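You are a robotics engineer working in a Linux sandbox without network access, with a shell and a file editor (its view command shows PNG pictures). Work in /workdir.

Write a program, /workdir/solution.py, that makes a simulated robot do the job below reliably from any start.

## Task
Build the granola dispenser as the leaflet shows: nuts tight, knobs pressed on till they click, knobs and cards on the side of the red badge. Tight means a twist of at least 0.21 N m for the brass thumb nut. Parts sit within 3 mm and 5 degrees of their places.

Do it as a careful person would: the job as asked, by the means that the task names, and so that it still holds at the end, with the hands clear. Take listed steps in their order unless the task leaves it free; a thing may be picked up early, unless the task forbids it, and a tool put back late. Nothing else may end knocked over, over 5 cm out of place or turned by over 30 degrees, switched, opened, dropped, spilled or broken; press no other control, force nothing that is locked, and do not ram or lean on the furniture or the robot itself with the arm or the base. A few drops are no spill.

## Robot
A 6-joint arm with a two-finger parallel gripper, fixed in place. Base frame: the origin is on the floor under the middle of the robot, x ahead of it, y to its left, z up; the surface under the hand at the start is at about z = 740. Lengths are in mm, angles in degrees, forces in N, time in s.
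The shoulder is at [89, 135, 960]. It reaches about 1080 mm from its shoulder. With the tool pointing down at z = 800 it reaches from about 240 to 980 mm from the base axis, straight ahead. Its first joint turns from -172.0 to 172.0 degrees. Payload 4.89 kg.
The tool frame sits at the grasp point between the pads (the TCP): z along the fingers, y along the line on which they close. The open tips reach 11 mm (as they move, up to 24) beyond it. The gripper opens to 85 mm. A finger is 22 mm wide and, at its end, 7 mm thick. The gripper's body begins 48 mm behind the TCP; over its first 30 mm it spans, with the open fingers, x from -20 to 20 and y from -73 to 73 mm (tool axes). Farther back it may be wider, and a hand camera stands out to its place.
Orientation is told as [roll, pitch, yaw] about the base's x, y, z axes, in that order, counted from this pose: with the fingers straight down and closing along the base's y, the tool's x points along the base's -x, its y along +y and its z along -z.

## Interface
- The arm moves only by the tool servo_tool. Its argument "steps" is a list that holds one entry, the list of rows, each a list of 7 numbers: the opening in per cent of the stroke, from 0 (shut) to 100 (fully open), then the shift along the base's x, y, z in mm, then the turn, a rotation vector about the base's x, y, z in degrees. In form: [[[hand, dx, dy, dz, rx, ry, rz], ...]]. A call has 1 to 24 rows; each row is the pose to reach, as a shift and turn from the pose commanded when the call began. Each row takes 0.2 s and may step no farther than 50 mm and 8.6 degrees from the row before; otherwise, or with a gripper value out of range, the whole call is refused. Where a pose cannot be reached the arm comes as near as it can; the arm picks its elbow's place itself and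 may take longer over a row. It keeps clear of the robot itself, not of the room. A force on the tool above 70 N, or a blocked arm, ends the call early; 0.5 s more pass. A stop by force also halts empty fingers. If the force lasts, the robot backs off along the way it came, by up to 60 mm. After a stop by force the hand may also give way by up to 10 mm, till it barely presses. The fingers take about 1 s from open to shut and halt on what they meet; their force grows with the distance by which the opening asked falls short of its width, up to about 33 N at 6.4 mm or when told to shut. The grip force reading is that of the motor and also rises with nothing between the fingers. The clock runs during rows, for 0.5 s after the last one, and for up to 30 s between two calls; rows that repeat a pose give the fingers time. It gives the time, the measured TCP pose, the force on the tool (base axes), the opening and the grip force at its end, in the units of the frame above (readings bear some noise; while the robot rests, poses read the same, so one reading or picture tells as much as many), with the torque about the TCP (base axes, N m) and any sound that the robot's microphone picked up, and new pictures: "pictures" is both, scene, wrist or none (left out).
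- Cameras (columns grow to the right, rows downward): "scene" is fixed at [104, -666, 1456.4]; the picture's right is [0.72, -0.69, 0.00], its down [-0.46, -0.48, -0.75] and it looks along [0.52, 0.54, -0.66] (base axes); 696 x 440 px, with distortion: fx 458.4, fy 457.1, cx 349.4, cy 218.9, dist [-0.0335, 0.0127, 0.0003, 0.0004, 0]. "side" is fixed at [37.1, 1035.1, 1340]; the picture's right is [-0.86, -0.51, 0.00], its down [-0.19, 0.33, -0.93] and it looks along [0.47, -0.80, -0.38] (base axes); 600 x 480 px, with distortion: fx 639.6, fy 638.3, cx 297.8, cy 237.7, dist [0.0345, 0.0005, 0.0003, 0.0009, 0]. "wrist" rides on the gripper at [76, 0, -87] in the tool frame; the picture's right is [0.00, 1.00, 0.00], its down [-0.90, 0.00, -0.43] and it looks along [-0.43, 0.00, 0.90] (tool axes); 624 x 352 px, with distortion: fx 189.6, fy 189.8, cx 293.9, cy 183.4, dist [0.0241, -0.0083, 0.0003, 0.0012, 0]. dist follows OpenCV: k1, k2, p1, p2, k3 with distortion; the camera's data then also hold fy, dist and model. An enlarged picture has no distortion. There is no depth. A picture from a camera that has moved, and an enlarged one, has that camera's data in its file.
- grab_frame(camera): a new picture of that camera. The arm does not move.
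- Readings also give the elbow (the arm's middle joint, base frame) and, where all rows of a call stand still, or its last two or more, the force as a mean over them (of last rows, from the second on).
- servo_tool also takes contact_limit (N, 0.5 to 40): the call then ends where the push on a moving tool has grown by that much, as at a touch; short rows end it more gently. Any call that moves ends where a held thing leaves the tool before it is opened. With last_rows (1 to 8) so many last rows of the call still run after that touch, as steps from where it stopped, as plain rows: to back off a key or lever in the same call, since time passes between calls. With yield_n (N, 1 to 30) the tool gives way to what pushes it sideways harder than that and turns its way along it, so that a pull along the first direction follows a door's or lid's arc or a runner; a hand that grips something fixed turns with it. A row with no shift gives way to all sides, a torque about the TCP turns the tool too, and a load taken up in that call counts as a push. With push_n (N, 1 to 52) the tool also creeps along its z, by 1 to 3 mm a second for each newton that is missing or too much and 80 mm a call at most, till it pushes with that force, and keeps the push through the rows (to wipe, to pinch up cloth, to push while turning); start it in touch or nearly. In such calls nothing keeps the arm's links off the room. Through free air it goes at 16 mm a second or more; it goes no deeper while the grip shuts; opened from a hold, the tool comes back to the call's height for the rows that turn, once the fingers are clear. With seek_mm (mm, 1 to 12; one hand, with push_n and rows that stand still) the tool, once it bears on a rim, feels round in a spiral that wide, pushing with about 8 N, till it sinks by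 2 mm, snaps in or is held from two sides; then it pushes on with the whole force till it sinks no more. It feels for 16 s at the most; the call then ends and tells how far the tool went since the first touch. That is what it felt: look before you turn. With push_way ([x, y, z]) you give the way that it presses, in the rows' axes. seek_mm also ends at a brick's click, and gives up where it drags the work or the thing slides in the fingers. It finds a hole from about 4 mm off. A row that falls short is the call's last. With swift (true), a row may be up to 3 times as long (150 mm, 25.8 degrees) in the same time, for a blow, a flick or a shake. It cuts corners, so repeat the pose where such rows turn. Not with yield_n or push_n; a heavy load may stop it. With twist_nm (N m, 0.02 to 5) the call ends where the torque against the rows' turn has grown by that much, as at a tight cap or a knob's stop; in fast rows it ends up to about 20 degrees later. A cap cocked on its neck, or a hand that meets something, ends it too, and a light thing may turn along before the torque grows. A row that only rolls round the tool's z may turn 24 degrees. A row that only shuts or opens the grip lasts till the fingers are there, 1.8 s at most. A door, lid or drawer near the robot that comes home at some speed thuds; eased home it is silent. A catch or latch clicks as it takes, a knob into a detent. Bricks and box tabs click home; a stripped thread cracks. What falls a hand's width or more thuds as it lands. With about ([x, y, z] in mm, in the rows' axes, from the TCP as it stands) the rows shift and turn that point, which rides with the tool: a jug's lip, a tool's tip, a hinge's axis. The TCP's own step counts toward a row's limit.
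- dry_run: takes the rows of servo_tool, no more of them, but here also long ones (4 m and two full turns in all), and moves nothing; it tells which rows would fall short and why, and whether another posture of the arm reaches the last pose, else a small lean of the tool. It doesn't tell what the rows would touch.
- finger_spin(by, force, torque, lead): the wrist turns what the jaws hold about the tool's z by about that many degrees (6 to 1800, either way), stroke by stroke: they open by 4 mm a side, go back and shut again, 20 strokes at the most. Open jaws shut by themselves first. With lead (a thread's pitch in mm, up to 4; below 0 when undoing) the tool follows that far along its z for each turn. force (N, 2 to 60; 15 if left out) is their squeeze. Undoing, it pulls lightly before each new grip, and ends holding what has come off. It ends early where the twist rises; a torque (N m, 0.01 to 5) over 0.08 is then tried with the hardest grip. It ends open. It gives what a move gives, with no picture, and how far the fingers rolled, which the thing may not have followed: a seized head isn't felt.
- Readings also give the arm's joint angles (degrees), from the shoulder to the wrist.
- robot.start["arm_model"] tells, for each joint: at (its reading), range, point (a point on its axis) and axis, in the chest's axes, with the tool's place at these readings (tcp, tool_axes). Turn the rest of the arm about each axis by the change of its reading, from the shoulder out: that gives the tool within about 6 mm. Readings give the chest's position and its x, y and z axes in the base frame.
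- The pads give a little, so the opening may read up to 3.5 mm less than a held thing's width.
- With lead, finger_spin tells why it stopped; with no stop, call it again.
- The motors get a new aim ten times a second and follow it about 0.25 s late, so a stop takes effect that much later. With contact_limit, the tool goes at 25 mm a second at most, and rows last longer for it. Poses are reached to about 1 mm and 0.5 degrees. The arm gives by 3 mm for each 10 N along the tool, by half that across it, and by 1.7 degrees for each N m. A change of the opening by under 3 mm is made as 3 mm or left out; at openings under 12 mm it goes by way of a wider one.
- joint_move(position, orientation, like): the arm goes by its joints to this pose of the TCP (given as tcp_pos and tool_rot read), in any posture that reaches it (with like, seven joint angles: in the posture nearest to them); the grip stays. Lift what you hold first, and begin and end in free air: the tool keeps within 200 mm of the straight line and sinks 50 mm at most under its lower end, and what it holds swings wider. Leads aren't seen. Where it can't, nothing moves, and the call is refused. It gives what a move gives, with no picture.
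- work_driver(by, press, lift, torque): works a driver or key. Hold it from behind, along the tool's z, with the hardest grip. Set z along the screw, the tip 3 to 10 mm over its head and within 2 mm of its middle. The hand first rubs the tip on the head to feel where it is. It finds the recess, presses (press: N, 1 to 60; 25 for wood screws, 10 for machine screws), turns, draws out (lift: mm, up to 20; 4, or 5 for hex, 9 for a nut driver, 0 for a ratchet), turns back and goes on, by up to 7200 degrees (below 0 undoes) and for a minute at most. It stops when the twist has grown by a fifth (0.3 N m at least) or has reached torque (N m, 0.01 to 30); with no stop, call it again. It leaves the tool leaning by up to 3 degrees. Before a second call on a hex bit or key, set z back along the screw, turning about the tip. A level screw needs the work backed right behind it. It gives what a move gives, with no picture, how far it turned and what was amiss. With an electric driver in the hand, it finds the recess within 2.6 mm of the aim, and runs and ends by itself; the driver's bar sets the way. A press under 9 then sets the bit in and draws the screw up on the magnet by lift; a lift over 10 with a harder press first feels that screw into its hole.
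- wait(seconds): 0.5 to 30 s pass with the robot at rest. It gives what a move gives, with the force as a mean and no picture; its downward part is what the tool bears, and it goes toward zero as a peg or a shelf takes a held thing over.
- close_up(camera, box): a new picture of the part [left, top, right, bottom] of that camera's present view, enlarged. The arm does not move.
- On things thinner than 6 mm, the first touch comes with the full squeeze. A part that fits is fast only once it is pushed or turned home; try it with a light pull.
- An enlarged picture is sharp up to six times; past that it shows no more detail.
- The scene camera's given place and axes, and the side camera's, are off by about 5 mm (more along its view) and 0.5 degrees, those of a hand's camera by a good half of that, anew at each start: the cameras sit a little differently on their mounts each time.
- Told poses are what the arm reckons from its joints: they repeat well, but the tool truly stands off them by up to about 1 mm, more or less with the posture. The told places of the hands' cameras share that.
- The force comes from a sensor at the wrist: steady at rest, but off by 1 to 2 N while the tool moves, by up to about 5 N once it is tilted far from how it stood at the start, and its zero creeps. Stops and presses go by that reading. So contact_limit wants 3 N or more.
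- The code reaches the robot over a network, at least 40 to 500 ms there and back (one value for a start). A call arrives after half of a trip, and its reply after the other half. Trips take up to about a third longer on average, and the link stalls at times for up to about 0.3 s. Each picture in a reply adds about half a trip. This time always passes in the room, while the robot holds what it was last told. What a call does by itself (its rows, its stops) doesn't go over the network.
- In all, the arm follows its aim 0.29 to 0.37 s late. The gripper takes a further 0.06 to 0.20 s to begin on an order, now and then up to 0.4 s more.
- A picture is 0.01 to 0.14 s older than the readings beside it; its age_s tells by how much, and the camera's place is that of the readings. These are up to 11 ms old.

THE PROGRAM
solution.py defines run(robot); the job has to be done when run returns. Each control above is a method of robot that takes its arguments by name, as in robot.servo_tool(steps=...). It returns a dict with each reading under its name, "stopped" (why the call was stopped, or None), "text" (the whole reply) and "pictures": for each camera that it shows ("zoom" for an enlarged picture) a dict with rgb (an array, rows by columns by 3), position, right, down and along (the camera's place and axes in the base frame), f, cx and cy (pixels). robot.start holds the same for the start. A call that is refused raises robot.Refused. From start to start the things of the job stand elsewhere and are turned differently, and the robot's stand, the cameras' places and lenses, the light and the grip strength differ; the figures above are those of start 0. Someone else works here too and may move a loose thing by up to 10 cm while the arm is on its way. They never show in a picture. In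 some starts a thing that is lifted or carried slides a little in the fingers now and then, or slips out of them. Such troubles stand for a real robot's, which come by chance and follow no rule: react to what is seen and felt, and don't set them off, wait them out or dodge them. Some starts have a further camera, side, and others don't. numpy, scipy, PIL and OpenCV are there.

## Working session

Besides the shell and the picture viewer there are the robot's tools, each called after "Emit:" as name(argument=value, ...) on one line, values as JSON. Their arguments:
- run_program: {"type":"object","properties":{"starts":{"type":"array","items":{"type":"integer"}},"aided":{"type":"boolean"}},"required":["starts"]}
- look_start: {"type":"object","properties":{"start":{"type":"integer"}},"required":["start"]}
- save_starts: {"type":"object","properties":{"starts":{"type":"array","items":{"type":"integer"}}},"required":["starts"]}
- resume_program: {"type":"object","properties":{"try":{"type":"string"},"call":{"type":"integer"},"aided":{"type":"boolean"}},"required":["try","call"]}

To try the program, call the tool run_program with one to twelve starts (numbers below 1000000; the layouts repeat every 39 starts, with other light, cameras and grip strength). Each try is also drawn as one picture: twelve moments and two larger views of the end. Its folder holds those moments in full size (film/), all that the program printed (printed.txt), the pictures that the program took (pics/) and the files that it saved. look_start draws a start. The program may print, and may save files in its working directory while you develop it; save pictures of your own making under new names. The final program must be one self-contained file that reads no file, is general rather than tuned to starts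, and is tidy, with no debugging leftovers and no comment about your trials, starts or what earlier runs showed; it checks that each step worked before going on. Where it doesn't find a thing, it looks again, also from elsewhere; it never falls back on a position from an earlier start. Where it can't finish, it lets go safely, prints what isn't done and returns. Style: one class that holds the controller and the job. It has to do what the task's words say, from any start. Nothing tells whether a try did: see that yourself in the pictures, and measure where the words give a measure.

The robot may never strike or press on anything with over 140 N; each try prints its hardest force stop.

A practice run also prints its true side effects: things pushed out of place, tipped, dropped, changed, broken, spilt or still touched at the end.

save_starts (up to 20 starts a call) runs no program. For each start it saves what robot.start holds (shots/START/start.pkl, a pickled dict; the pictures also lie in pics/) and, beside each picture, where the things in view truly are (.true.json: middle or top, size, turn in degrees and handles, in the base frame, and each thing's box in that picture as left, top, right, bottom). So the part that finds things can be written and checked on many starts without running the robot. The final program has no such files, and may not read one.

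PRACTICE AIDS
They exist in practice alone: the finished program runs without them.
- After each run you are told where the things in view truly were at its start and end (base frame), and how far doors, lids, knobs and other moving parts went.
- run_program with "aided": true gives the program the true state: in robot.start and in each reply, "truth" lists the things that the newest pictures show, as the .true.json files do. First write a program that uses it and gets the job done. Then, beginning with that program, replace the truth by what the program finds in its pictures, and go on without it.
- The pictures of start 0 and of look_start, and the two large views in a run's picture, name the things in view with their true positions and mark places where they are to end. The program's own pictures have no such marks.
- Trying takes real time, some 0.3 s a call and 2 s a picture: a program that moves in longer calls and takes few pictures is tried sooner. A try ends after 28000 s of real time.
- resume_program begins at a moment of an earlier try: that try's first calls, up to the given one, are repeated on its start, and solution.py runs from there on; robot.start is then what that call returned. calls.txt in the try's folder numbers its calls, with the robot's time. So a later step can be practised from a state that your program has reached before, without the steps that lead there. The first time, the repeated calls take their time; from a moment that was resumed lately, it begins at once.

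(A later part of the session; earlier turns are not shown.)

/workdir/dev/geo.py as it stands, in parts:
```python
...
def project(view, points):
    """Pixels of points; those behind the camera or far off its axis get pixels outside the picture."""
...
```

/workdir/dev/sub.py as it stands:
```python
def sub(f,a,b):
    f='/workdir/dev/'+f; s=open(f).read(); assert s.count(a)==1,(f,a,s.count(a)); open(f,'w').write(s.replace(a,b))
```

```bash
cd /workdir/dev && cat body.py ctl.py
```

```text
from parts import *


# ---------------------------------------------------------------- the arm and the hand
# The hand's frame sits at the TCP with z against the fingers, y along their closing and the camera toward -x.

def tip_reach(width):
    """How far the finger tips reach beyond the TCP at this opening."""
    return min(np.sqrt(57 ** 2 - (width / 2 - 5.6) ** 2) - 32.5, 24.2)


def hand_balls(width):
    """Balls (x, y, z, radius with margin) round the hand; the first 24 are the pads."""
    tip, half = -tip_reach(width), width / 2
    knuckle = 54 + width * 0.11
    pads = [(x, s * (half + y), tip + z, 0.5) for s in (-1, 1) for x in (-11, 0, 11) for y, z in ((0, 0), (7, 0), (12, 8), (0, 14))]
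    rest = [(x, s * y, z, r) for s in (-1, 1) for x in (-5, 5) for y, z, r in (
        (half + 7, tip + 18, 8), (half + 7, tip + 30, 9), (half + 17, tip + 46, 13), (half / 2 + 5, tip + 58, 15),
        ((half + 17 + knuckle) / 2, (tip + 108) / 2, 15), (knuckle, 66, 16), (knuckle - 6, 84, 16))]
    rest += [(0, y, 68, 24) for y in (-14, 14)] + [(0, 0, z, 43) for z in (112, 145)]
    rest += [(-80, 0, 98, 25), (-55, 0, 114, 14), (43, 0, 90, 23), (43, 0, 110, 23)]
    return np.array(pads + rest, float)


def hand_faces(width):
    """Faces of the fingers, which hide things from the hand's camera."""
    tip, half = -tip_reach(width), width / 2
    blocks = [block(xs, (s * ys[0], s * ys[1]), zs) for s in (-1, 1) for xs, ys, zs in (
        ((-12, 12), (half - 1, half + 8), (tip - 1, tip + 8)), ((-12, 12), (half - 1, half + 15), (tip + 6, 60)),
        ((-12, 12), (half + 10, half + 38), (tip + 42, 80)), ((-20, 20), (max(half - 13, 0), half + 12), (42, 80)))]
    return join(*blocks, block((-20, 20), (-73, 73), (53, 80))).faces


def arm_of(model, chest):
    """The arm's lengths and limits from the robot's own model of it."""
    point, axis = np.array(model['point']), np.array(model['axis'])
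    side = axis[1]
    flat = point - np.outer((point - point[0]) @ side, side)
    return Record(root=point[0] + chest, upper=np.linalg.norm(flat[3] - flat[1]), fore=np.linalg.norm(flat[4] - flat[3]),
                  aside=(point[6] - point[0]) @ side, fore_aside=(point[4] - point[0]) @ side,
                  wrist=(point[5] - point[6]) @ axis[5], hand=(model['tcp'] - point[5]) @ axis[6],
                  limits=np.array(model['range'])[[0, 1, 3, 4, 5, 6]])


def posture(arm, hand):
    """Joint angles and balls round the links for this pose of the hand (elbow up), or None if out of reach."""
    up = hand[:3, 2]
    centre = hand[:3, 3] + arm.hand * up - arm.root
    far = np.hypot(*centre[:2])
    if far < arm.aside + 120:
        return None
    heading = np.arctan2(centre[1], centre[0]) - np.arcsin(arm.aside / far)
    out, side = np.array([np.cos(heading), np.sin(heading), 0]), np.array([-np.sin(heading), np.cos(heading), 0])
    link = unit(np.cross(side, up))
    wrist = centre - arm.wrist * link - arm.aside * side
    cosine = (wrist @ wrist - arm.upper ** 2 - arm.fore ** 2) / (2 * arm.upper * arm.fore)
    if abs(cosine) > 0.975:
        return None
    bend = np.arccos(cosine)
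    lean = np.arctan2(wrist @ out, wrist[2]) - np.arctan2(arm.fore * np.sin(bend), arm.upper + arm.fore * cosine)
    joints = np.degrees([heading, lean, bend, lean + bend + np.arctan2(link[2], link @ out), np.arccos(-side @ up),
                         -np.arctan2(-hand[:3, 1] @ link, hand[:3, 0] @ link)])
    if (joints < arm.limits[:, 0] + 5).any() or (joints > arm.limits[:, 1] - 5).any() or abs(joints[4] - 90) > 62:
        return None
    elbow = arm.upper * (np.sin(lean) * out + np.cos(lean) * Z)
    fore = arm.fore_aside * side
    links = ((arm.aside * side + elbow / 3, arm.aside * side + elbow, 70), (elbow + fore, wrist + fore, 54),
             (wrist + fore - 15 * side, wrist + arm.aside * side, 54), (centre - (arm.wrist + 15) * link, centre, 54),
             (centre + 15 * up, centre - 80 * up, 50))
    balls = [np.c_[np.linspace(a, b, 2 + int(np.linalg.norm(b - a) / 40)) + arm.root, np.full(2 + int(np.linalg.norm(b - a) / 40), r)]
             for a, b, r in links]
    return Record(joints=joints, balls=np.vstack(balls))


def moved_balls(T, balls):
    return np.c_[apply(T, balls[:, :3]), balls[:, 3]]


def part_balls(name):
    """Points over the faces of the boxes round a part."""
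    points = []
    for hx, hy, foot, top, x, y in KINDS[name].boxes:
        axes = [np.linspace(a, b, 2 + int((b - a) / 22)) for a, b in ((x - hx, x + hx), (y - hy, y + hy), (foot, top))]
        points += itertools.product(*axes)
    return np.c_[points, np.zeros(len(points))]


def boxes_of(things):
    """The boxes round these things, as inverse poses and half sizes."""
    found = [(inverse(thing.T @ pose(x, y, (foot + top) / 2)), (hx, hy, (top - foot) / 2))
             for thing in things for hx, hy, foot, top, x, y in thing.boxes]
    return np.array([T for T, _ in found]), np.array([half for _, half in found])


def gaps(balls, boxes):
    """Each ball's distance from the nearest box."""
    frames, halves = boxes
    beyond = abs(balls[:, :3] @ frames[:, :3, :3].transpose(0, 2, 1) + frames[:, None, :3, 3]) - halves[:, None]
    return (np.linalg.norm(np.maximum(beyond, 0), axis=2) + np.minimum(beyond.max(2), 0)).min(0) - balls[:, 3]


def lean_and_yaw(T):
    """The orientation as a turn about the vertical followed by a lean."""
    axis = np.cross(Z, T[:3, 2])
    lean = unit(axis) * np.degrees(np.arctan2(np.linalg.norm(axis), T[2, 2]))
    return lean, yaw_of(turn(-lean) @ T)


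def coordinates(T):
    """A pose as six numbers that can be blended: place, lean about x and y, yaw."""
    lean, yaw = lean_and_yaw(T)
    return np.r_[T[:3, 3], lean[:2], yaw]


def pose_at(c):
    return shift(c[:3]) @ turn(np.r_[c[3:5], 0]) @ pose(yaw=c[5])


def eased(a, b, step):
    """Coordinates from a to b, gathering speed and losing it again, at most about step mm apart."""
    size = max(np.linalg.norm(b[:3] - a[:3]) / step, (np.linalg.norm(b[3:5] - a[3:5]) + abs(b[5] - a[5])) / 7)
    count = max(1, int(np.ceil(size + min(2, 1.5 * size))))
    speed = np.minimum(np.minimum(np.arange(count), np.arange(count)[::-1]) + 1, 3)
    return [a + (b - a) * share for share in np.cumsum(speed) / speed.sum()]


def hand_on(way, lean):
    """The hand's pose in a part's frame when it holds it this way, leaning about its closing line."""
    a = np.radians(lean)
    aside = -np.sign(lean) * 11 * np.cos(a) * min(1, abs(lean) / 35)
    return way.T @ pose(aside, 0, way.low + 11 * abs(np.sin(a))) @ turn(Y * lean) @ pose(z=tip_reach(way.width))


def hover_of(way):
    """How far above its hold the hand waits and looks."""
    return max(60, 125 - way.low)
from find import *


TABLE = 740.0                   # the table's height until it has been measured
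SKY = 110.0                     # all that is loose is lower than this
SURE = 0.52                     # the share of its edges that a thing has to show
FAINT = 0.38                    # the same for a clear hopper with the machine behind it
PROBES = [pose(yaw=a)[:3, 0] * r for r, count in ((0, 1), (1.2, 6)) for a in np.arange(count) * 360 / count]
SLIT_PROBES = [Y * y for y in (0, 0.8, -0.8, 1.6, -1.6, 2.4, -2.4)]
LEANS = (0, 15, -15, 25, -25, 35, -35, 45, -45, 55, -55)


class Trouble(Exception):
    """A step did not work out."""


class DispenserBuilder:
    """Drives the arm and builds the granola dispenser."""

    def __init__(self, robot):
        self.robot = robot
        self.arm = arm_of(robot.start['arm_model'], np.array(robot.start['chest position']))
        self.note(robot.start)
        self.aim = self.hand.copy()
        self.opening = self.width
        self.lens = view_of(robot.start['pictures']['wrist'])
        self.mount = inverse(self.hand) @ self.lens.told
        self.correction = np.eye(4)
        self.table = TABLE
        self.things = [thing_of('stranger', pose(860, 0, TABLE), boxes=[(600, 1200, 0, 290, 0, 0)])]
        self.held = self.top = None
        self.built = {}

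    # ------------------------------------------------------------ moving

    def note(self, reply):
        self.hand = shift(reply['tcp_pos'])
        self.hand[:3, :3] = Rotation.from_euler('xyz', reply['tool_rot'], degrees=True).as_matrix()
        self.width, self.force = reply['width'], np.array(reply['ft_force'])
        self.reply = reply
        return reply

    def servo(self, poses, **options):
        """Sends the hand through these poses; returns why it stopped early, or None."""
        while poses:
            rows = []
            for T in poses[:24]:
                rotvec = rotvec_of(T @ inverse(self.aim))
                if np.linalg.norm(rotvec) > 165:
                    break
                rows.append([self.opening / 0.85, *(T[:3, 3] - self.aim[:3, 3]), *rotvec])
            rows = np.round(rows, 3)
            rows[:, 0] = np.clip(rows[:, 0], 0, 100)
            reply = self.note(self.robot.servo_tool(steps=[rows.tolist()], pictures='none', **options))
            if reply['stopped']:
                log('   stop', 'touch' if 'as was asked' in reply['stopped'] else reply['stopped'], self.force, *heard(reply))  # dev
                self.aim = self.hand.copy()
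                return reply['stopped']
            if heard(reply): log('   heard', heard(reply))  # dev
            self.aim, poses = poses[len(rows) - 1], poses[len(rows):]
        return None

    def ends(self, goal):
        a, b = coordinates(self.aim), coordinates(goal)
        b[5] = a[5] + wrap(b[5] - a[5])
        return a, b

    def glide(self, poses):
        """A move through free air; the aim learns from where the hand comes to rest."""
        stopped = self.servo(poses + poses[-1:])
        if stopped:
            raise Trouble('the arm was stopped: ' + stopped)
        a, b = self.ends(self.hand)
        self.aim = pose_at(a + (b - a) * (1 if abs(b - a).max() > 2.5 else 0.25))

    def line(self, goal, step=30.0):
        self.glide([pose_at(c) for c in eased(*self.ends(goal), step)])

    def feel(self, goal, limit=4.0):
        """Creeps toward goal; tells whether something was touched on the way."""
        a, b = self.ends(goal)
        count = int(np.clip(max(np.linalg.norm(b[:3] - a[:3]), np.linalg.norm(b[3:] - a[3:])) / 2, 1, 24))
        stopped = self.servo([pose_at(c) for c in np.linspace(a, b, count + 1)[1:]], contact_limit=limit)
        if stopped and "row's line" in stopped:
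            way = b[:3] - a[:3]
            self.aim = pose_at(a + (b - a) * ((self.hand[:3, 3] - a[:3]) @ way) / max(way @ way, 1))
        return bool(stopped)

    def set_opening(self, width):
        self.opening = width
        self.servo([self.aim])

    # ------------------------------------------------------------ finding clear ways

    def obstacles(self, *but):
        return boxes_of([t for t in self.things if t is not self.held and not any(t is other for other in but)])

    def room(self, hand, width, boxes, load=None, floor=0.0):
        """Least gap of the pads and of all else to the boxes and the table; None if out of reach."""
        arm = posture(self.arm, hand)
        if arm is None:
            return None
        balls = np.vstack([moved_balls(hand, hand_balls(width)), arm.balls] + ([] if load is None else [moved_balls(hand, load)]))
        gap = np.minimum(gaps(balls, boxes), balls[:, 2] - balls[:, 3] - self.table - floor)
        return gap[:24].min(), gap[24:].min()

    def route(self, start, goal, width, load=None):
        """Corners of a clear way from start to goal: up, across above all that is loose, and down."""
        boxes = self.obstacles()
        a, b = coordinates(start), coordinates(goal)
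        ends = [self.room(T, width, boxes, load) for T in (start, goal)]
        if ends[1] is None:
            return None
        need = [min(end) - 1 if end else -np.inf for end in ends]
        arms = [posture(self.arm, T) for T in (start, goal)]
        expected = wrap(b[5] - a[5]) if arms[0] is None else (arms[1].joints - arms[0].joints) @ (1, 0, 0, 0, 0, -1)
        b[5] = a[5] + expected + wrap(b[5] - a[5] - expected)

        def clear(p, q, least, floor=0.0):
            count = 2 + int(np.linalg.norm(q[:3] - p[:3]) / 15 + (np.linalg.norm(q[3:5] - p[3:5]) + abs(q[5] - p[5])) / 8)
            rooms = (self.room(pose_at(c), width, boxes, load, floor) for c in np.linspace(q, p, count)[:-1])
            return all(room is not None and min(room) >= least for room in rooms)

        def raised(c, height):
            top = c.copy()
            top[2] = max(height, c[2])
            for _ in range(25):
                if posture(self.arm, pose_at(top)):
                    break
                top[:2] -= 10 * unit(top[:2] - self.arm.root[:2])
            return top

        for least in (20, 8):
            for height in np.arange(min(a[2], b[2]), self.table + 560, 20):
                over_a, over_b = raised(a, height), raised(b, height)
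                middle = raised((over_a + over_b) / 2, height)
                for way in ([over_a, over_b], [over_a, middle, over_b]):
                    if all(clear(p, q, least, SKY - 10) and clear(p, p, least, SKY - 10) for p, q in zip(way, way[1:])) \
                            and clear(a, over_a, min(need[0], 4)) and clear(over_b, b, min(need[1], 4)):
                        return [a] + way + [b]
        return None

    def travel(self, goal, opening=None):
        """Takes the hand, and what it holds, to goal by a clear way."""
        width = self.width if opening is None else max(opening, self.width)
        load = self.held and moved_balls(inverse(self.held.grasp), part_balls(self.held.kind))
        corners = self.route(self.aim, goal, width, load)
        if corners is None:
            raise Trouble('no clear way for the arm')
        legs = [[pose_at(c) for c in eased(p, q, 30 if self.held else 42)] for p, q in zip(corners, corners[1:]) if abs(q - p).max() > 1e-6]
        if opening is not None and opening != self.opening:
            if self.aim[2, 3] < self.table + 280 and len(legs) > 1:
                self.glide(legs.pop(0))
            self.opening = opening
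        self.glide(sum(legs, []) or [goal])

    # ------------------------------------------------------------ looking

    def look(self, points=None):
        """A picture from the hand's camera, enlarged to these points or to the part that the fingers leave free."""
        size = np.array(self.lens.size)
        if points is None:
            middle, half = np.array([self.lens.c[0], size[1] / 4 + 10]), size / 4
        else:
            self.lens.T = self.hand @ self.mount @ self.correction
            pixels = np.clip(project(self.lens, points), 0, size)
            half = size / 2 * np.clip(((np.ptp(pixels, axis=0) + 16) / size).max(), 1 / 6, 1)
            middle = np.clip((pixels.min(0) + pixels.max(0)) / 2, half, size - half)
        box = [int(v) for v in np.r_[middle - half, middle + half]]
        view = view_of(self.robot.close_up(camera='wrist', box=box)['pictures']['zoom'])
        view.hand, view.fingers = view.T @ inverse(self.mount), hand_faces(self.width)
        view.hand[:3, 3] = self.hand[:3, 3]
        view.told = view.hand @ self.mount
        view.T = view.told @ self.correction
        view.blockers = apply(view.hand, view.fingers)
        if self.held:
            self.held.T = view.hand @ inverse(self.held.grasp)
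        return view

    def look_at(self, *things):
        if self.held:
            self.held.T = self.hand @ inverse(self.held.grasp)
        return self.look(np.vstack([apply(t.T, part_balls(t.kind)[:, :3]) for t in things]))

    def screen(self, view, thing):
        """Tells the view what may hide this thing."""
        near = [t for t in self.things if t is not thing and t.kind in KIT | {'card': 0} and np.linalg.norm((t.T - thing.T)[:2, 3]) < 170
                and (t.kind, thing.kind) != ('stand', 'stud')]
        view.blockers = np.concatenate([apply(view.hand, view.fingers)] + [apply(t.T, t.shape.faces) for t in near])
        return view

    def measure(self, thing, views, reach=3.0, free=None):
        """Corrects the place of a standing thing from these views; tells whether they show it there."""
        free = free or (FLAT if KINDS[thing.kind].period and not (thing.kind == 'wheel' and thing.home) else (0, 1))
        T, score = fit(thing.shape, thing.T, [self.screen(view, thing) for view in views], reach, free)
        log('   measure', thing.kind, 'moved', fmt(inverse(thing.T) @ T), round(score, 2), keep=(thing.shape, views[-1], T))  # dev
        seen = score >= (FAINT if thing.kind == 'hopper' and thing.home else SURE)
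        if seen:
            thing.T = T
        return seen

    def vantage(self, point, height, yaw=0.0, tilt=0.0):
        """A pose from which the camera sees the point from that height, as nearly from above as the arm allows."""
        inward = np.cross(unit((point - self.arm.root) * (1, 1, 0)), Z)
        boxes = self.obstacles()
        for rise, slant in itertools.product((0, 60, 130), range(0, 50, 4)):
            hand = (shift(point) @ turn(inward * slant) @ pose(yaw=yaw) @ turn(Y * tilt)
                    @ pose(z=(height + rise) / np.cos(np.radians(slant))) @ turn(Y * 5) @ shift(-self.mount[:3, 3]))
            room = self.room(hand, self.width, boxes, floor=SKY - 10)
            if room and min(room) > 20 and posture(self.arm, hand).joints[2] > 25:
                return hand
        return None

    def scan(self, sights, thing=None):
        """Pictures from all of these vantages (point, height, yaw, tilt) that the arm can get to."""
        views = []
        for sight in sights:
            hand = self.vantage(*sight)
            if hand is not None and self.route(self.aim, hand, self.width) is not None:
                self.travel(hand, 0)
                views.append(self.look_at(thing) if thing else self.look())
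        return views
```

```bash
cd /workdir/dev && cat job.py
```

```text
    # ------------------------------------------------------------ finding the kit

    @property
    def corner(self):
        return np.array([*PLAN_CORNER, self.table])

    def all(self, name):
        return [thing for thing in self.things if thing.kind == name]

    def sweep(self, aside=0.0):
        """Pictures of all the table that the arm can reach, row by row."""
        rows = [[(x + aside / 2, y + aside) for y in (range(600, -601, -300), range(-450, 451, 300))[row % 2]]
                for row, x in enumerate(range(340, 1000, 160))]
        return self.scan([(np.array([*point, self.table]), 450) for point in sum(rows, [])])

    def survey(self):
        """Finds the table, the kit's parts, the leaflet and whatever else stands about."""
        views, found = [], []
        for aside in (0, 110):
            views += self.sweep(aside)
            masks = bare_masks(views)
            bare = seen_bare(views, masks, plan_points(self.corner, PLAN_SIZE))
            self.top = table_top(bare)
            found = detect(views, {name: count for name, (count, _) in KIT.items()}, [], self.corner, grown(self.top, 15))
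            missing = [name for name, (count, _) in KIT.items() if sum(t.kind == name for t in found) < count]
            if not missing:
                break
        if 'stand' in missing or 'bridge' in missing:
            raise Trouble('not found: ' + ', '.join(missing))
        stand = next(thing for thing in found if thing.kind == 'stand')
        found += find_leaflet(bare | covered(found, self.corner, PLAN_SIZE, 4), self.corner, stand.T[:3, 3])
        found += strangers(views, masks, self.top & ~bare & ~covered(found, self.corner, PLAN_SIZE, 18), self.corner)
        found += [thing_of('card', holder.T @ slot, slot=slot) for holder in found if holder.kind == 'holder' for slot in SLOTS]
        self.things = found
        log('found', [(t.kind, *t.T[:2, 3].round(), round(yaw_of(t.T))) for t in found])  # dev
        return views

    def calibrate(self):
        """Learns how the camera truly sits on the hand, and the table's height, by seeing the bridge from all sides."""
        bridge, = self.all('bridge')
        form = KINDS['bridge'].shape
        for _ in range(3):
            sights = [(0, 0, 380), (0, 30, 270), (0, -25, 270), (90, 0, 270), (170, 0, 270), (0, 0, 250), (-90, 0, 270)]
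            views = self.scan([(bridge.T[:3, 3], height, yaw, tilt) for yaw, tilt, height in sights], bridge)
            T, correction, score = calibration(form, bridge.T, views)
            log('calibration', fmt(T), fmt(correction), round(score, 2), len(views))  # dev
            scores = [fit(form, T, [view], 1.0)[1] for view in views]
            log('  views', np.array(scores))  # dev
            if len(views) >= 5 and min(scores) > SURE:
                break
            self.find_again(bridge)
        else:
            raise Trouble('the camera could not be calibrated')
        rise = T[2, 3] - self.table
        self.correction, self.table = correction, T[2, 3]
        for thing in self.things:
            thing.T = pose(z=rise) @ thing.T
        bridge.T = pose(*T[:3, 3], yaw_of(T))

    def settle_places(self, views):
        """Corrects the places of the things found before the camera was calibrated."""
        for view in views:
            view.T = view.told @ self.correction
        for thing in self.things:
            if thing.kind in KIT and thing.kind != 'bridge':
                T, score = fit(KINDS[thing.kind].shape, thing.T, showing(views, thing.T[:3, 3]), 8, FLAT if KINDS[thing.kind].period else (0, 1))
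                thing.T = T if score > 0.3 else thing.T
        self.sort_cards()

    def locate_stand(self, yaw):
        """Measures the stand by its two studs, each from close above."""
        stand = self.built['stand', 0]
        for _ in range(3):
            for side in (-1, 1):
                stud = self.built['stud', side] = thing_of('stud', stand.T @ pose(side * STUD_X))
                views = self.scan([(apply(stud.T, Z * STUD_TOP), 140, yaw)], stud)
                if not (views and self.measure(stud, views, 4)):
                    break
            else:
                left, right = (self.built['stud', side].T[:3, 3] for side in (-1, 1))
                log('   studs apart', np.linalg.norm(right - left))  # dev
                if abs(np.linalg.norm(right - left) - 2 * STUD_X) < 2:
                    stand.T = pose(*(left + right) / 2, np.degrees(np.arctan2(*(right - left)[1::-1])))
                    return
            self.find_again(stand)
        raise Trouble('the stand could not be measured')

    def sort_cards(self):
        """Keeps the cards that are still in the holder with it."""
        cards = [card for card in self.all('card') if card.slot is not None]
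        for holder in self.all('holder'):
            holder.shape = holder_shape([card.slot for card in cards])
            for card in cards:
                card.T = holder.T @ card.slot

    def find_again(self, thing):
        """Looks for a thing that isn't where it was thought to be: round that place, then everywhere."""
        if thing.kind == 'card':
            thing, = self.all('holder')
        last = np.array([*thing.T[:2, 3], self.table])
        log('find again', thing.kind, last)  # dev
        known = [t for t in self.things if t is not thing and t.kind == thing.kind]
        for wide in (False, True):
            views = self.sweep() if wide else self.scan([(last + (x, y, 0), 400) for x, y in ((-70, 90), (70, 90), (70, -90), (-70, -90))])
            near = np.linalg.norm(plan_points(self.corner, PLAN_SIZE) - last, axis=2) < (2000 if wide else 220)
            found = detect(views, {thing.kind: 1}, known, self.corner, grown(self.top, 15) & near)
            if found:
                thing.T = found[0].T
                log('  found at', fmt(thing.T), round(found[0].merit, 2))  # dev
                self.sort_cards()
                return
        raise Trouble(f'the {thing.kind} is lost')

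    # ------------------------------------------------------------ choosing grips

    def comfort(self, hands, width, boxes):
        """A cost for standing at these poses that grows as things come near; None if one can't be taken."""
        rooms = []
        for hand in hands:
            rooms.append(self.room(hand, width, boxes))
            if rooms[-1] is None or min(rooms[-1]) < 0:
                return None
        joints = np.array([posture(self.arm, hand).joints for hand in hands])
        return (max(0, 10 - min(room[1] for room in rooms)) + 2 * max(0, 3 - min(room[0] for room in rooms))
                + max(0, 28 - joints[:, 2].min()) / 3 + abs(joints[0, 5]) / 50)

    def choose(self, part, goals, leans=LEANS, out=Z):
        """The best way to hold the part so that it can go to one of the goals, coming from the side out."""
        boxes, plans = self.obstacles(part), []
        approach = KINDS[part.kind].depth + 25
        for lean in leans:
            extra = 0.4 * abs(abs(lean) - abs(leans[0]))
            if plans and min(plan.cost for plan in plans) < extra:
                break
            for way in KINDS[part.kind].grips:
                grasp = hand_on(way, lean)
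                cost = self.comfort([shift(Z * rise) @ part.T @ grasp for rise in (0, 30, 60, hover_of(way))], way.opening, boxes)
                for goal in goals(grasp) if cost is not None else ():
                    put = goal @ grasp
                    more = self.comfort([put, shift(out * approach) @ put, shift(Z * 70) @ put], way.opening - 2, boxes)
                    if more is not None:
                        more += np.linalg.norm(lean_and_yaw(put)[0]) / 10 + extra + way.cost
                        plans.append(Record(way=way, lean=lean, grasp=grasp, goal=goal, cost=cost + more))
        return min(plans, key=lambda plan: plan.cost, default=None)

    # ------------------------------------------------------------ picking up

    def sighted(self, part, reach):
        """Corrects the part's place from a new picture; tells whether it is there and faces as was thought."""
        if part.kind == 'card':
            part, = self.all('holder')
        view = self.look_at(part)
        if not self.measure(part, [view], reach):
            return False
        self.sort_cards()
        if part.kind == 'hopper':
            before, part.T = part.T, facing('hopper', part.T, [view])[0]
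            return abs(wrap(yaw_of(part.T) - yaw_of(before))) < 45
        return True

    def take(self, part, plan):
        """Takes the part up as planned; tells whether it is now in the hand."""
        way, top = plan.way, max(box[3] for box in KINDS[part.kind].boxes)
        hover = shift(Z * hover_of(way))
        self.travel(hover @ part.T @ plan.grasp, way.opening)
        high = self.aim
        if self.sighted(part, 7):
            high = hover @ part.T @ plan.grasp
            self.line(high)
            close = shift(Z * (top - way.low + 8))
            if not self.feel(close @ part.T @ plan.grasp, 5) and self.sighted(part, 2.5):
                self.line(close @ part.T @ plan.grasp)
                if not self.feel(part.T @ plan.grasp, 5) and self.grip(part, way):
                    self.feel(shift(Z * (KINDS[part.kind].depth * (part.kind == 'card') + 12)) @ self.aim, 15)
                    self.line(shift(Z * 30) @ self.aim, 12)
                    return self.holding()
        self.set_opening(way.opening)
        self.line(pose(z=high[2, 3] - self.aim[2, 3]) @ self.aim)
        return False

    def grip(self, part, way):
        """Shuts the fingers on the standing part and notes how it sits in them."""
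        soft = part.kind == 'seal'
        self.set_opening(way.width - 7 if soft else 0)
        log('   grip', self.width, self.reply['finger_force'], self.force)  # dev
        if soft:
            part.shape = placed(part.shape, way.T @ np.diag([1, self.width / way.width, 1, 1]) @ inverse(way.T))
        elif abs(self.width - way.width + 1) > 2.6:
            return False
        view = self.look_at(part)
        self.measure(part, [view], 2.5, (1,) if part.kind == 'card' else None)
        part.slot = None
        part.grasp, part.width, self.held = inverse(part.T) @ view.hand, self.width, part
        log('   grasp off plan', fmt(inverse(self.plan.grasp) @ part.grasp))  # dev
        part.look = self.seen_in_hand(view, inverse(part.grasp), 1.5)[0]
        return True

    def holding(self):
        if self.held and abs(self.width - self.held.width) > 1.5:
            self.look_at(self.held)  # dev
            log('   lost it: width', self.width, 'was', self.held.width)  # dev
            self.held.T, self.held = self.hand @ inverse(self.held.grasp), None
        return self.held is not None

    def seen_in_hand(self, view, guess, reach):
        """The held part's pose in the hand's frame as this view shows it, and how well it shows it."""
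        pads = pose(z=8 - tip_reach(self.width))
        form = placed(self.held.shape, inverse(pads) @ guess)
        view.blockers = apply(view.hand, view.fingers)
        moved, score = fit(form, view.hand @ pads, [view], reach, (0, 1, 2, 4) if reach < 3 else (0, 2, 4), 1.5 * reach)
        seen = inverse(view.hand) @ moved @ inverse(pads) @ guess
        log('   in hand', fmt(inverse(view.hand @ pads) @ moved), round(score, 2), keep=(self.held.shape, view, view.hand @ seen))  # dev
        return seen, score

    def check_grasp(self, view):
        """Follows the held part if it has slid in the fingers."""
        part = self.held
        if part.kind == 'card':
            return
        seen, score = self.seen_in_hand(view, part.look, 1.5)
        if score < SURE + 0.1:
            wide = self.seen_in_hand(view, self.seen_in_hand(view, part.look, 9)[0], 1.5)
            seen, score = wide if wide[1] > score + 0.05 else (seen, score)
        if score >= SURE - 0.1:
            part.grasp, part.look = part.grasp @ part.look @ inverse(seen), seen
        part.T = view.hand @ inverse(part.grasp)

    # ------------------------------------------------------------ putting down

    def keep_hold(self):
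        name = self.held.kind
        if not self.holding():
            raise Trouble(f'the {name} slipped out of the fingers')

    def line_up(self, support, place):
        """Brings the held part to 4 mm before its way in; returns its pose when home."""
        part, out = self.held, (support.T @ place)[:3, 2]
        depth, measured = KINDS[part.kind].depth, support.kind in ('stand', 'wheel')
        over = shift(out * (depth + 30)) @ support.T @ place @ part.grasp
        aside = shift(unit(over[:3, 0] * (1, 1, 0)) * 45) @ over
        room = self.room(aside, self.width, self.obstacles(), moved_balls(inverse(part.grasp), part_balls(part.kind)))
        self.travel(aside if not measured and room and min(room) > 8 else over)
        self.keep_hold()
        view = self.look_at(part, support)
        self.check_grasp(view)
        if not measured:
            self.measure(support, [view])
        back = shift(support.T[:3, 1] * 4 * (part.kind == 'lid'))
        self.line(back @ shift(out * (depth + 30)) @ support.T @ place @ part.grasp, 15)
        self.feel(back @ shift(out * (depth + 4)) @ support.T @ place @ part.grasp)
        self.keep_hold()
        self.check_grasp(self.look_at(part))
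        return support.T @ place

    def offset_from(self, home):
        """Where the held part is, in the frame of its pose when home."""
        return (inverse(home) @ self.hand @ inverse(self.held.grasp))[:3, 3]

    def lower(self, home):
        """Feels the held part's way in, following slopes and trying round where it meets a rim; tells whether it is in."""
        part, out = self.held, home[:3, 2]
        depth = KINDS[part.kind].depth
        past = {'card': -0.5, 'knob': 7}.get(part.kind, 2.5)
        enough = {'card': 12, 'knob': 7}.get(part.kind, np.clip(0.4 * depth, 1.3, 3.5))
        clear = depth + 3
        for probe in SLIT_PROBES if part.kind == 'card' else PROBES:
            self.line(home @ shift(probe + Z * clear) @ part.grasp, 3)
            free = self.force
            for _ in range(4):
                self.feel(home @ shift(probe - Z * past) @ part.grasp)
                log('   short', self.offset_from(home), (self.force - free) @ home[:3, :3])  # dev
                if self.offset_from(home)[2] < enough:
                    return True
                push = (self.force - free) @ home[:3, :3] * (1, 1, 0)
                if np.linalg.norm(push) < 1.2:
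                    break
                probe = probe + 0.5 * unit(push)
                self.servo([shift(home[:3, :3] @ unit(push) * 0.5) @ self.aim])
            clear = min(clear, self.offset_from(home)[2] + 3 + 3 * (part.kind == 'knob'))
            self.feel(shift(out * 3) @ self.aim, 10)
        return False

    def bring_home(self, support, place):
        for _ in range(3):
            home = self.line_up(support, place)
            if self.lower(home):
                return home
            self.feel(home @ pose(z=KINDS[self.held.kind].depth + 10) @ self.held.grasp, 10)
        raise Trouble(f'the {self.held.kind} does not go in')

    def let_go(self, out=Z):
        part, self.held = self.held, None
        part.T, part.shape = self.hand @ inverse(part.grasp), KINDS[part.kind].shape
        self.set_opening(self.plan.way.opening)
        self.feel(shift(out * 25) @ self.aim, 6)
        self.line(shift(Z * 45) @ self.aim)

    def seat(self, support, place):
        """Lowers the held part into its place and lets go."""
        self.bring_home(support, place)
        self.let_go()

    def screw_on(self, support, place):
        """Sets the held nut on its stud and turns it tight."""
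        home, turned = self.bring_home(support, place), 0
        self.held = None
        for by in (240, 1000, 1000, 1000, 1000):
            reply = self.note(self.robot.finger_spin(by=by, force=20, torque=0.3, lead=PITCH))
            self.aim, self.opening = self.hand.copy(), max(self.width, 36)
            log('   spin', self.hand[:3, 3] - (home @ self.plan.grasp)[:3, 3], reply['fingers rolled'], reply['stopped'], reply['moment'])  # dev
            turned += reply['fingers rolled']
            if 'torque' in (reply['stopped'] or ''):
                break
            self.feel(home @ pose(z=-min(NUT_TRAVEL, PITCH * turned / 360)) @ self.plan.grasp, 10)
        tight = 'torque' in (reply['stopped'] or '') and turned > 1500
        self.line(shift(Z * 70) @ self.aim)
        if not tight:
            raise Trouble('the nut did not come tight')

    def press_on(self, support, place):
        """Presses the held knob on its spindle till it clicks."""
        home = self.bring_home(support, place)
        for limit in (4, 6, 8, 10):
            if 'heard' in self.reply['text']:
                break
            self.feel(home @ pose(z=-7) @ self.held.grasp, limit)
            log('   short', self.offset_from(home), self.force)  # dev
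        else:
            raise Trouble('the knob did not click')
        self.feel(home @ self.held.grasp, 5)
        log('   back', self.offset_from(home), self.force)  # dev
        self.let_go(self.hand[:3, 2])

    # ------------------------------------------------------------ the job

    def goals_for(self, name, goal):
        """The poses that are as good as goal for a part of this kind, for a given hold on it."""
        def goals(grasp):
            if name == 'knob':
                upright = max(range(360), key=lambda a: (goal @ pose(yaw=a) @ grasp)[2, 2])
                return [goal @ pose(yaw=upright + a) for a in (0, 20, -20, 40, -40)]
            return [goal @ pose(yaw=a) for a in range(0, 360, KINDS[name].period or 30)]
        return goals

    def step(self, name, side, on, place):
        """Does one step of the leaflet."""
        support = self.built.get((on, side)) or self.built[on, 0]
        stand = self.built['stand', 0]
        for _ in range(4):
            loose = [part for part in self.all(name) if part.home is None]
            if name == 'card':
                part = next(card for card in loose if card.slot is SLOTS[side > 0] or np.array_equal(card.slot, SLOTS[side > 0]))
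            else:
                part = max(loose, key=lambda part: side * (inverse(stand.T) @ part.T)[0, 3])
            goal = support.T @ place
            leans = {'nut': (0,), 'knob': (45, 40, 50, 35, 55, -45, 30, 60)}.get(name, LEANS)
            plan = self.choose(part, self.goals_for(name, goal), leans, goal[:3, 2])
            if plan is None:
                raise Trouble(f'no way to take the {name}')
            self.plan = plan
            spot = inverse(support.T) @ plan.goal
            if on == 'stand':
                self.locate_stand(yaw_of(plan.goal @ plan.grasp))
            if on == 'wheel':
                self.travel(plan.goal @ pose(z=KNOB_DEPTH + 4) @ plan.grasp, plan.way.opening)
                self.measure(support, [self.look_at(support)], 2.5, (0, 2))
                self.line(shift(Z * 40) @ self.aim @ pose(z=25))
            log('STEP', name, side, 'lean', plan.lean, 'cost', round(plan.cost, 1), 'at', fmt(part.T), 't', self.reply['t'])  # dev
            if self.take(part, plan):
                break
            self.find_again(part)
        else:
            raise Trouble(f'the {name} could not be picked up')
        {'nut': self.screw_on, 'knob': self.press_on}.get(name, self.seat)(support, spot)
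        part.T = support.T @ place @ pose(z=-NUT_TRAVEL * (name == 'nut'))
        part.home, self.built[name, side] = (support, place), part
        if name == 'wheel':
            part.shape = wheel_shape(whole=False)
        if not self.measure(part, [self.look_at(part)]):
            log('   NOT SEEN in place')  # dev

    def run(self):
        views = self.survey()
        self.calibrate()
        self.settle_places(views)
        self.built['stand', 0], = self.all('stand')
        self.build()

    def build(self):
        for name, side, on, place in STEPS:
            if (name, side) not in self.built:
                checkpoint(self, name, side)  # dev
                self.step(name, side, on, place)
```

```bash
cd /workdir/dev && cat dbg.py t9.py mk.sh sub.py lg.sh EXP_drop.py feas.py
```

```text
import pickle, os, traceback
np.set_printoptions(precision=2,suppress=True,linewidth=170)
SAVE=[]; CALLS=[0]; LOG=[]
def fmt(T): return '%s r%s'%(T[:3,3],rotvec_of(T))
def heard(r): return [l for l in r['text'].split('\n') if l.startswith('heard')]
def log(*a,keep=None):
    tag=''
    if keep:
        v=Record(**{k:x for k,x in vars(keep[1]).items() if k!='tone'}); v.blockers=np.float32(v.blockers); SAVE.append((keep[0],v,keep[2])); tag=' #%d'%(len(SAVE)-1)
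    line='%4d '%CALLS[0]+' '.join(str(x) for x in a).replace('np.float64','')+tag
    LOG.append(line); open('log.txt','a').write(line+'\n')
def checkpoint(j,name,side):
    d={k:v for k,v in vars(j).items() if k!='robot'}; d['reply']={k:v for k,v in j.reply.items() if k!='pictures'}
    pickle.dump((CALLS[0],d),open('ck_%s%d.pkl'%(name,side),'wb')); log('checkpoint',name,side)
class Counting:
    def __init__(s,r): s.r=r; s.start=r.start; s.Refused=r.Refused
    def __getattr__(s,n):
        f=getattr(s.r,n)
        def g(**k):
            CALLS[0]+=1; r=f(**k)
            if 'tcp_pos' in r: open('trace.txt','a').write('%d %s %s %s -> %s %s F%s M%s w%.1f %s %s\n'%(CALLS[0],n,{a:b for a,b in k.items() if a not in('steps','pictures')},('%dx'%len(k['steps'][0])+str(np.array(k['steps'][0][-1]))) if 'steps' in k else '',r['tcp_pos'],r['tool_rot'],r['ft_force'],r['moment'],r['width'],(r['stopped'] or '')[:200],heard(r)))
            return r
        return g
def run(robot):
    robot=Counting(robot); j=None
    try:
        if os.path.exists('/workdir/dev/RESUME'):
            CALLS[0],d=pickle.load(open('/workdir/runs/'+open('/workdir/dev/RESUME').read().strip(),'rb'))
            j=DispenserBuilder.__new__(DispenserBuilder); vars(j).update(d); j.robot=robot
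            for t in j.things+list(j.built.values()):
                if not hasattr(t,'shape'): vars(t).update(vars(thing_of(t.kind,t.T))|vars(t))
            if os.path.exists('/workdir/dev/EXP.py'): exec(open('/workdir/dev/EXP.py').read(),globals()|dict(j=j))
            else: j.build()
        else:
            j=DispenserBuilder(robot)
            if os.path.exists('/workdir/dev/EXP.py'): exec(open('/workdir/dev/EXP.py').read(),globals()|dict(j=j))
            else: j.run()
    except Exception: log(traceback.format_exc()); print(traceback.format_exc().strip().split('\n')[-1][:200])
    finally:
        pickle.dump(SAVE,open('save.pkl','wb'))
        print('built',sum(k[0] not in('stand','stud') for k in j.built),'of 20')
import sys,pickle,glob,time
from find import *; from draw import *; from mont import mont
np.set_printoptions(precision=1,suppress=True)
from multiprocessing import Pool
def one(a):
    run,i=a; d=pickle.load(open(glob.glob('/workdir/runs/%s*/drops.pkl'%run)[0],'rb'))[i]; t0=time.time()
    known=[t for t in d.things if getattr(t,'shape',None)]
    for v in d.views: v.tone=cv2.GaussianBlur(16*np.sqrt(v.rgb.astype(np.float32)+6),(0,0),0.7); discount(v,known)
    c0=np.clip(np.rint((d.slip[:2,3]-250-PLAN_CORNER)/CELL).astype(int),0,None)
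    corner=np.array([*(PLAN_CORNER+c0*CELL),d.table]); allowed=grown(d.top,10)[None,c0[0]:c0[0]+200,c0[1]:c0[1]+200]
    th=thing_of(d.kind,d.slip)
    if d.kind=='card': th.colour=ORANGE if i==13 else TEAL
    out=lying(th,d.views,corner,allowed,d.table)
    txt='%s:%d %s %.0fs '%(run,i,d.kind,time.time()-t0)
    seen=[]
    for o in out:
        tilt=tilt_of(o.T); c=middle_of(th.shape,o.T)
        if any(np.linalg.norm(c-p)<4 and abs(tilt-q)<4 for p,q in seen): continue
        seen.append((c,tilt))
        if len(seen)<=2: txt+='| %s t%.0f low%.1f sh%.2f m%.1f c%.2f '%((c-d.slip[:3,3])[:2].round(),tilt,corners_of(th.shape,o.T)[:,2].min()-d.table,o.share,o.merit,o.colour)
    im=np.zeros((220,220,3),np.uint8)
    if out:
        v=showing(d.views,middle_of(th.shape,out[0].T))[0]; im=overlay(v,[(KINDS[d.kind].shape,out[0].T)],220)
    return txt,im
jobs=[(r,i) for a in sys.argv[1:] for r,idx in [a.split(':')] for i in eval('['+idx+']')]
with Pool(2) as p: R=p.map(one,jobs,1)
for t,_ in R: print(t)
mont([im for _,im in R],6,labels=['%s:%d'%j for j in jobs])
cd /workdir/dev; python3 build.py geo.py parts.py body.py find.py ctl.py job.py dbg.py
def sub(f,a,b):
    f='/workdir/dev/'+f; s=open(f).read(); assert s.count(a)==1,(f,a,s.count(a)); open(f,'w').write(s.replace(a,b))
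grep -v '^ *File\|^    *[a-zA-Z{~^]\|checkpoint\|^$' /workdir/runs/$1*/log.txt | sed 's/^\/workdir[^:]*://; s/  */ /g; s/\[ /[/g; s/ \]/]/g; s/r\[-*0\. -*0\. /y[/; s/measure //; s/moved //' | cut -c1-${2:-150}
import random
random.seed(int(j.hand[1,3]))
MODE=open('/workdir/dev/MODE').read().strip()
DATA=[]
def slim(v): return Record(**{k:x for k,x in vars(v).items() if k!='tone'})
order=[t for n in ('nut','knob','chute','seal','lid','wheel','housing','card','hopper') for t in j.all(n)]
S=j.built['stand',0]
for i,part in enumerate(order):
    try:
        leans=LEANS if MODE=='natural' else (-45,45,-35,35)
        plan=j.choose(part,lambda g:[shift(Z*100)@part.T],leans)
        if plan is None: log('no plan',part.kind); continue
        j.plan=plan; T0=part.T.copy()
        if not j.take(part,plan): log('not taken',part.kind); continue
        toward=unit((np.array([640,S.T[1,3],0])-T0[:3,3])*(1,1,0))
        if MODE=='natural':
            j.line(shift(Z*(80 if i%2 else 0))@j.aim)
            j.opening=plan.way.opening
            j.servo([shift(toward*d)@j.aim for d in ((15,40,65,80) if i%2 else (0,0,0))])
        else:
            j.line(shift(Z*70)@j.aim)
            a=-np.sign(plan.lean)*(88 if i%2 else 108)
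            g=j.aim@turn(Y*a)
            j.line(g); low=(apply(j.hand@inverse(part.grasp),part_balls(part.kind)[:,:3])[:,2]).min()
            j.feel(shift(Z*(j.table+(12 if part.kind!='card' else 70)-low))@j.aim)
            j.set_opening(plan.way.opening)
        part.T=j.hand@inverse(part.grasp); j.held=None; part.shape=KINDS[part.kind].shape; slip=part.T.copy()
        j.line(shift(Z*80)@j.aim)
        last=np.array([*slip[:2,3],j.table]); part.T=pose(*last)
        views=j.scan([(last+(x,y,0),330) for x,y in ((-50,70),(50,70),(50,-70),(-50,-70))])
        DATA.append(Record(kind=part.kind,slip=slip,views=[slim(v) for v in views],things=[Record(**vars(t)) for t in j.things if t is not part],table=j.table,top=j.top))
        log('dropped',part.kind,fmt(slip),len(views))
    except Trouble as e:
        log('trouble',part.kind,e); j.held=None; j.set_opening(60); j.line(shift(Z*80)@j.aim)
pickle.dump(DATA,open('drops.pkl','wb'))
import sys,time; sys.path.insert(0,'/workdir')
from solution import *
W=pickle.load(open('/workdir/dev/world.pkl','rb'))
for s,(things,top) in W.items():
    st=pickle.load(open(f'/workdir/shots/{s}/start.pkl','rb'))
    j=DispenserBuilder(Record(start=st)); j.things=things+[Record(kind='card',T=h.T@sl,slot=sl) for h in things if h.kind=='holder' for sl in SLOTS]
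    for t in j.things: t.home=None
    S,=j.all('stand'); j.built['stand',0]=S; out=[]; t0=time.time(); cur=j.aim
    for name,side,on,place in STEPS:
        sup=j.built.get((on,side)) or j.built[on,0]; loose=[p for p in j.all(name) if p.home is None]
        part=loose[0] if name=='card' else max(loose,key=lambda p:side*(inverse(S.T)@p.T)[0,3]); goal=sup.T@place
        leans={'nut':(0,),'knob':(45,40,50,35,55,-45,30,60)}.get(name,LEANS)
        pl=j.choose(part,j.goals_for(name,goal),leans,goal[:3,2])
        if pl is None: out.append('%s:NONE(%d,%d)'%(name,*part.T[:2,3]))
        else:
            hov=shift(Z*hover_of(pl.way))@part.T@pl.grasp; r1=j.route(cur,hov,pl.way.opening)
            j.held=part; over=shift(goal[:3,2]*(KINDS[name].depth+30))@pl.goal@pl.grasp
            r2=j.route(shift(Z*42)@part.T@pl.grasp,over,pl.way.width,moved_balls(inverse(pl.grasp),part_balls(name))); j.held=None; cur=shift(Z*70)@pl.goal@pl.grasp
            if pl.lean!=leans[0] or pl.cost>10+4.5*(name=='knob') or r1 is None or r2 is None: out.append('%s:%d/%.0f%s%s'%(name,pl.lean,pl.cost,'!1'*(r1 is None),'!2'*(r2 is None)))
        part.T=goal@pose(z=-10*(name=='nut')); part.home=1; j.built[name,side]=part
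    print(s,'%.0fs'%(time.time()-t0),' '.join(out))
```

```bash
cd /workdir/dev && python3 - <<'E'
from sub import sub
sub('find.py',"""    for view in views:
        pixels = project(view, points)
        all_over""","""    for view in views if len(points) else ():
        pixels = project(view, points)
        all_over""")
E
OMP_NUM_THREADS=1 python3 t9.py '026:*range(17)' '027:*range(1,8)' 2>&1 | cut -c1-190
```

```text
/workdir/dev/find.py:62: RuntimeWarning: invalid value encountered in divide
  total /= np.maximum(count, min(len(views), 1.5))[..., None]
/workdir/dev/find.py:64: RuntimeWarning: invalid value encountered in cast
  return np.ascontiguousarray((100 * total).astype(np.int16).transpose(2, 0, 1))
multiprocessing.pool.RemoteTraceback: 
"""
Traceback (most recent call last):
  File "/workdir/dev/t9.py", line 6, in one
    run,i=a; d=pickle.load(open(glob.glob('/workdir/runs/%s*/drops.pkl'%run)[0],'rb'))[i]; t0=time.time()
               ~~~~~~~~~~~~~~~~~~~~~~~~~~~~~~~~~~~~~~~~~~~~~~~~~~~~~~~~~~~~~~~~~~~~~~~^^^
IndexError: list index out of range
"""

The above exception was the direct cause of the following exception:

Traceback (most recent call last):
  File "/workdir/dev/t9.py", line 26, in <module>
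    with Pool(2) as p: R=p.map(one,jobs,1)
                         ~~~~~^^^^^^^^^^^^
IndexError: list index out of range
```

```bash
cd /workdir/dev && python3 -c "
import pickle,glob
from find import *
for r in ('026','027'):
    D=pickle.load(open(glob.glob('/workdir/runs/%s*/drops.pkl'%r)[0],'rb')); print(r,[(i,d.kind,len(d.views)) for i,d in enumerate(D)])
"; cat draw.py mont.py
```

```text
026 [(0, 'nut', 4), (1, 'nut', 4), (2, 'knob', 4), (3, 'knob', 4), (4, 'chute', 4), (5, 'chute', 4), (6, 'seal', 4), (7, 'seal', 4), (8, 'lid', 4), (9, 'lid', 4), (10, 'wheel', 4), (11, 'housing', 4), (12, 'housing', 4), (13, 'card', 4), (14, 'card', 4), (15, 'hopper', 4), (16, 'hopper', 4)]
027 [(0, 'nut', 4), (1, 'nut', 4), (2, 'knob', 4), (3, 'knob', 4), (4, 'chute', 4), (5, 'chute', 4), (6, 'seal', 0)]
from geo import *
def overlay(v,items,crop=None,gam=0.7,scale=1):
    im=(255*(v.rgb/255.)**gam).astype(np.uint8)
    if scale!=1: im=cv2.resize(im,None,fx=scale,fy=scale,interpolation=cv2.INTER_CUBIC)
    allp=[]
    for s,T in items:
        b=inverse(T); pc=apply(T,visible_pieces(s,apply(b,v.T[:3,3]),apply(b,v.blockers)))
        uv=(project(v,pc)+.5)*scale-.5; allp.append(uv.reshape(-1,2))
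        for a,b in uv:
            a,b=a+(b-a)*.2,a+(b-a)*.8
            cv2.line(im,tuple(int(x) for x in a*16),tuple(int(x) for x in b*16),(255,0,255),1,cv2.LINE_AA,4)
    if crop:
        p=np.concatenate(allp); c=(p.min(0)+p.max(0))/2 if len(p) else np.array(im.shape[1::-1])/2
        x=int(np.clip(c[0]-crop/2,0,max(0,im.shape[1]-crop))); y=int(np.clip(c[1]-crop/2,0,max(0,im.shape[0]-crop))); im=im[y:y+crop,x:x+crop]
    return im
import numpy as np, cv2
from PIL import Image
def mont(ims, cols, out='/tmp/a.png', scale=1.0, labels=None):
    ims=[cv2.resize(i,None,fx=scale,fy=scale,interpolation=cv2.INTER_AREA if scale<1 else cv2.INTER_CUBIC) if scale!=1 else i for i in ims]
    ims=[np.dstack([i]*3) if i.ndim==2 else i for i in ims]
    h=max(i.shape[0] for i in ims); w=max(i.shape[1] for i in ims)
    rows=(len(ims)+cols-1)//cols
    o=np.zeros((h*rows,w*cols,3),np.uint8)
    for k,i in enumerate(ims):
        o[h*(k//cols):h*(k//cols)+i.shape[0],w*(k%cols):w*(k%cols)+i.shape[1]]=i
        if labels: cv2.putText(o,str(labels[k]),(w*(k%cols)+3,h*(k//cols)+14),0,0.5,(255,255,0),1,cv2.LINE_AA)
    Image.fromarray(o).save(out)
```

```bash
cd /workdir/dev && OMP_NUM_THREADS=1 python3 t9.py '026:*range(17)' '027:*range(1,6)' 2>&1 | cut -c1-190
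```

```text
026:0 nut 3s | [ 0. -1.] t3 low-0.6 sh0.68 m8.0 c0.78 | [ 0. -1.] t177 low4.1 sh0.44 m5.8 c0.75 
026:1 nut 1s 
026:2 knob 3s | [-8. 12.] t0 low-0.4 sh0.67 m13.3 c1.00 | [-8. 12.] t180 low-2.2 sh0.56 m7.5 c1.00 
026:3 knob 3s | [ 47. -93.] t178 low-0.5 sh0.68 m10.7 c0.96 | [ 46. -93.] t1 low2.4 sh0.55 m8.9 c0.97 
026:4 chute 5s | [-0. -0.] t0 low-0.2 sh0.67 m33.2 c0.98 | [-0. -0.] t24 low-4.1 sh0.43 m6.7 c0.86 
026:5 chute 5s | [-47. -61.] t1 low-0.7 sh0.63 m23.2 c0.99 | [-47. -61.] t6 low-2.8 sh0.50 m10.9 c0.97 
026:6 seal 4s | [-2.  6.] t0 low-0.2 sh0.82 m23.9 c0.84 | [-2.  5.] t180 low-1.4 sh0.48 m12.2 c0.71 
026:7 seal 3s | [ 80. -75.] t180 low-0.9 sh0.61 m17.3 c0.91 | [ 80. -75.] t1 low0.4 sh0.48 m8.8 c0.89 
026:8 lid 5s | [ 7. -0.] t0 low-0.7 sh0.82 m38.8 c0.98 | [128. -61.] t132 low4.7 sh0.51 m6.1 c0.22 
026:9 lid 5s | [ 37. -41.] t0 low-0.4 sh0.73 m32.8 c0.99 | [ 37. -41.] t179 low-15.9 sh0.52 m3.2 c0.98 
026:10 wheel 5s | [73. 69.] t179 low-0.3 sh0.59 m11.7 c0.80 | [73. 69.] t1 low-0.3 sh0.59 m11.7 c0.79 
026:11 housing 6s | [ 2. -1.] t5 low-1.5 sh0.38 m3.8 c0.23 | [-1. -1.] t172 low0.1 sh0.36 m3.7 c0.28 
026:12 housing 4s | [ 124. -161.] t179 low9.1 sh0.39 m8.5 c0.71 | [ 146. -163.] t150 low1.9 sh0.39 m6.4 c0.66 
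026:13 card 3s | [ 57. 153.] t28 low-1.0 sh0.36 m0.6 c0.71 | [ 57. 153.] t152 low-1.3 sh0.37 m0.5 c0.70 
026:14 card 3s | [  12. -243.] t92 low-2.0 sh0.78 m6.3 c0.28 | [  10. -234.] t113 low-10.5 sh0.57 m1.6 c0.33 
026:15 hopper 12s | [33. 95.] t90 low-0.5 sh0.46 m22.6 c0.63 | [35. 95.] t90 low-0.3 sh0.44 m19.3 c0.48 
026:16 hopper 10s | [ -1. -11.] t90 low0.1 sh0.41 m18.5 c0.47 | [-1. 17.] t90 low0.0 sh0.36 m9.7 c1.00 
027:1 nut 4s | [-31. -18.] t177 low0.8 sh0.52 m6.2 c0.87 | [ -69. -100.] t2 low-0.3 sh0.82 m4.4 c1.00 
027:2 knob 3s | [7. 8.] t90 low-0.6 sh0.58 m8.4 c0.90 | [6. 8.] t95 low-0.7 sh0.50 m5.4 c0.94 
027:3 knob 3s | [14. -4.] t88 low-1.0 sh0.62 m9.6 c0.98 | [  99. -196.] t39 low5.5 sh0.45 m5.1 c0.87 
027:4 chute 4s | [-25. -34.] t63 low0.4 sh0.55 m18.4 c0.94 | [-107.  -66.] t77 low-0.0 sh0.56 m4.2 c0.13 
027:5 chute 5s | [ 25. -14.] t64 low0.2 sh0.54 m19.9 c1.00 | [ 27. -16.] t75 low3.0 sh0.34 m3.4 c0.94 
```

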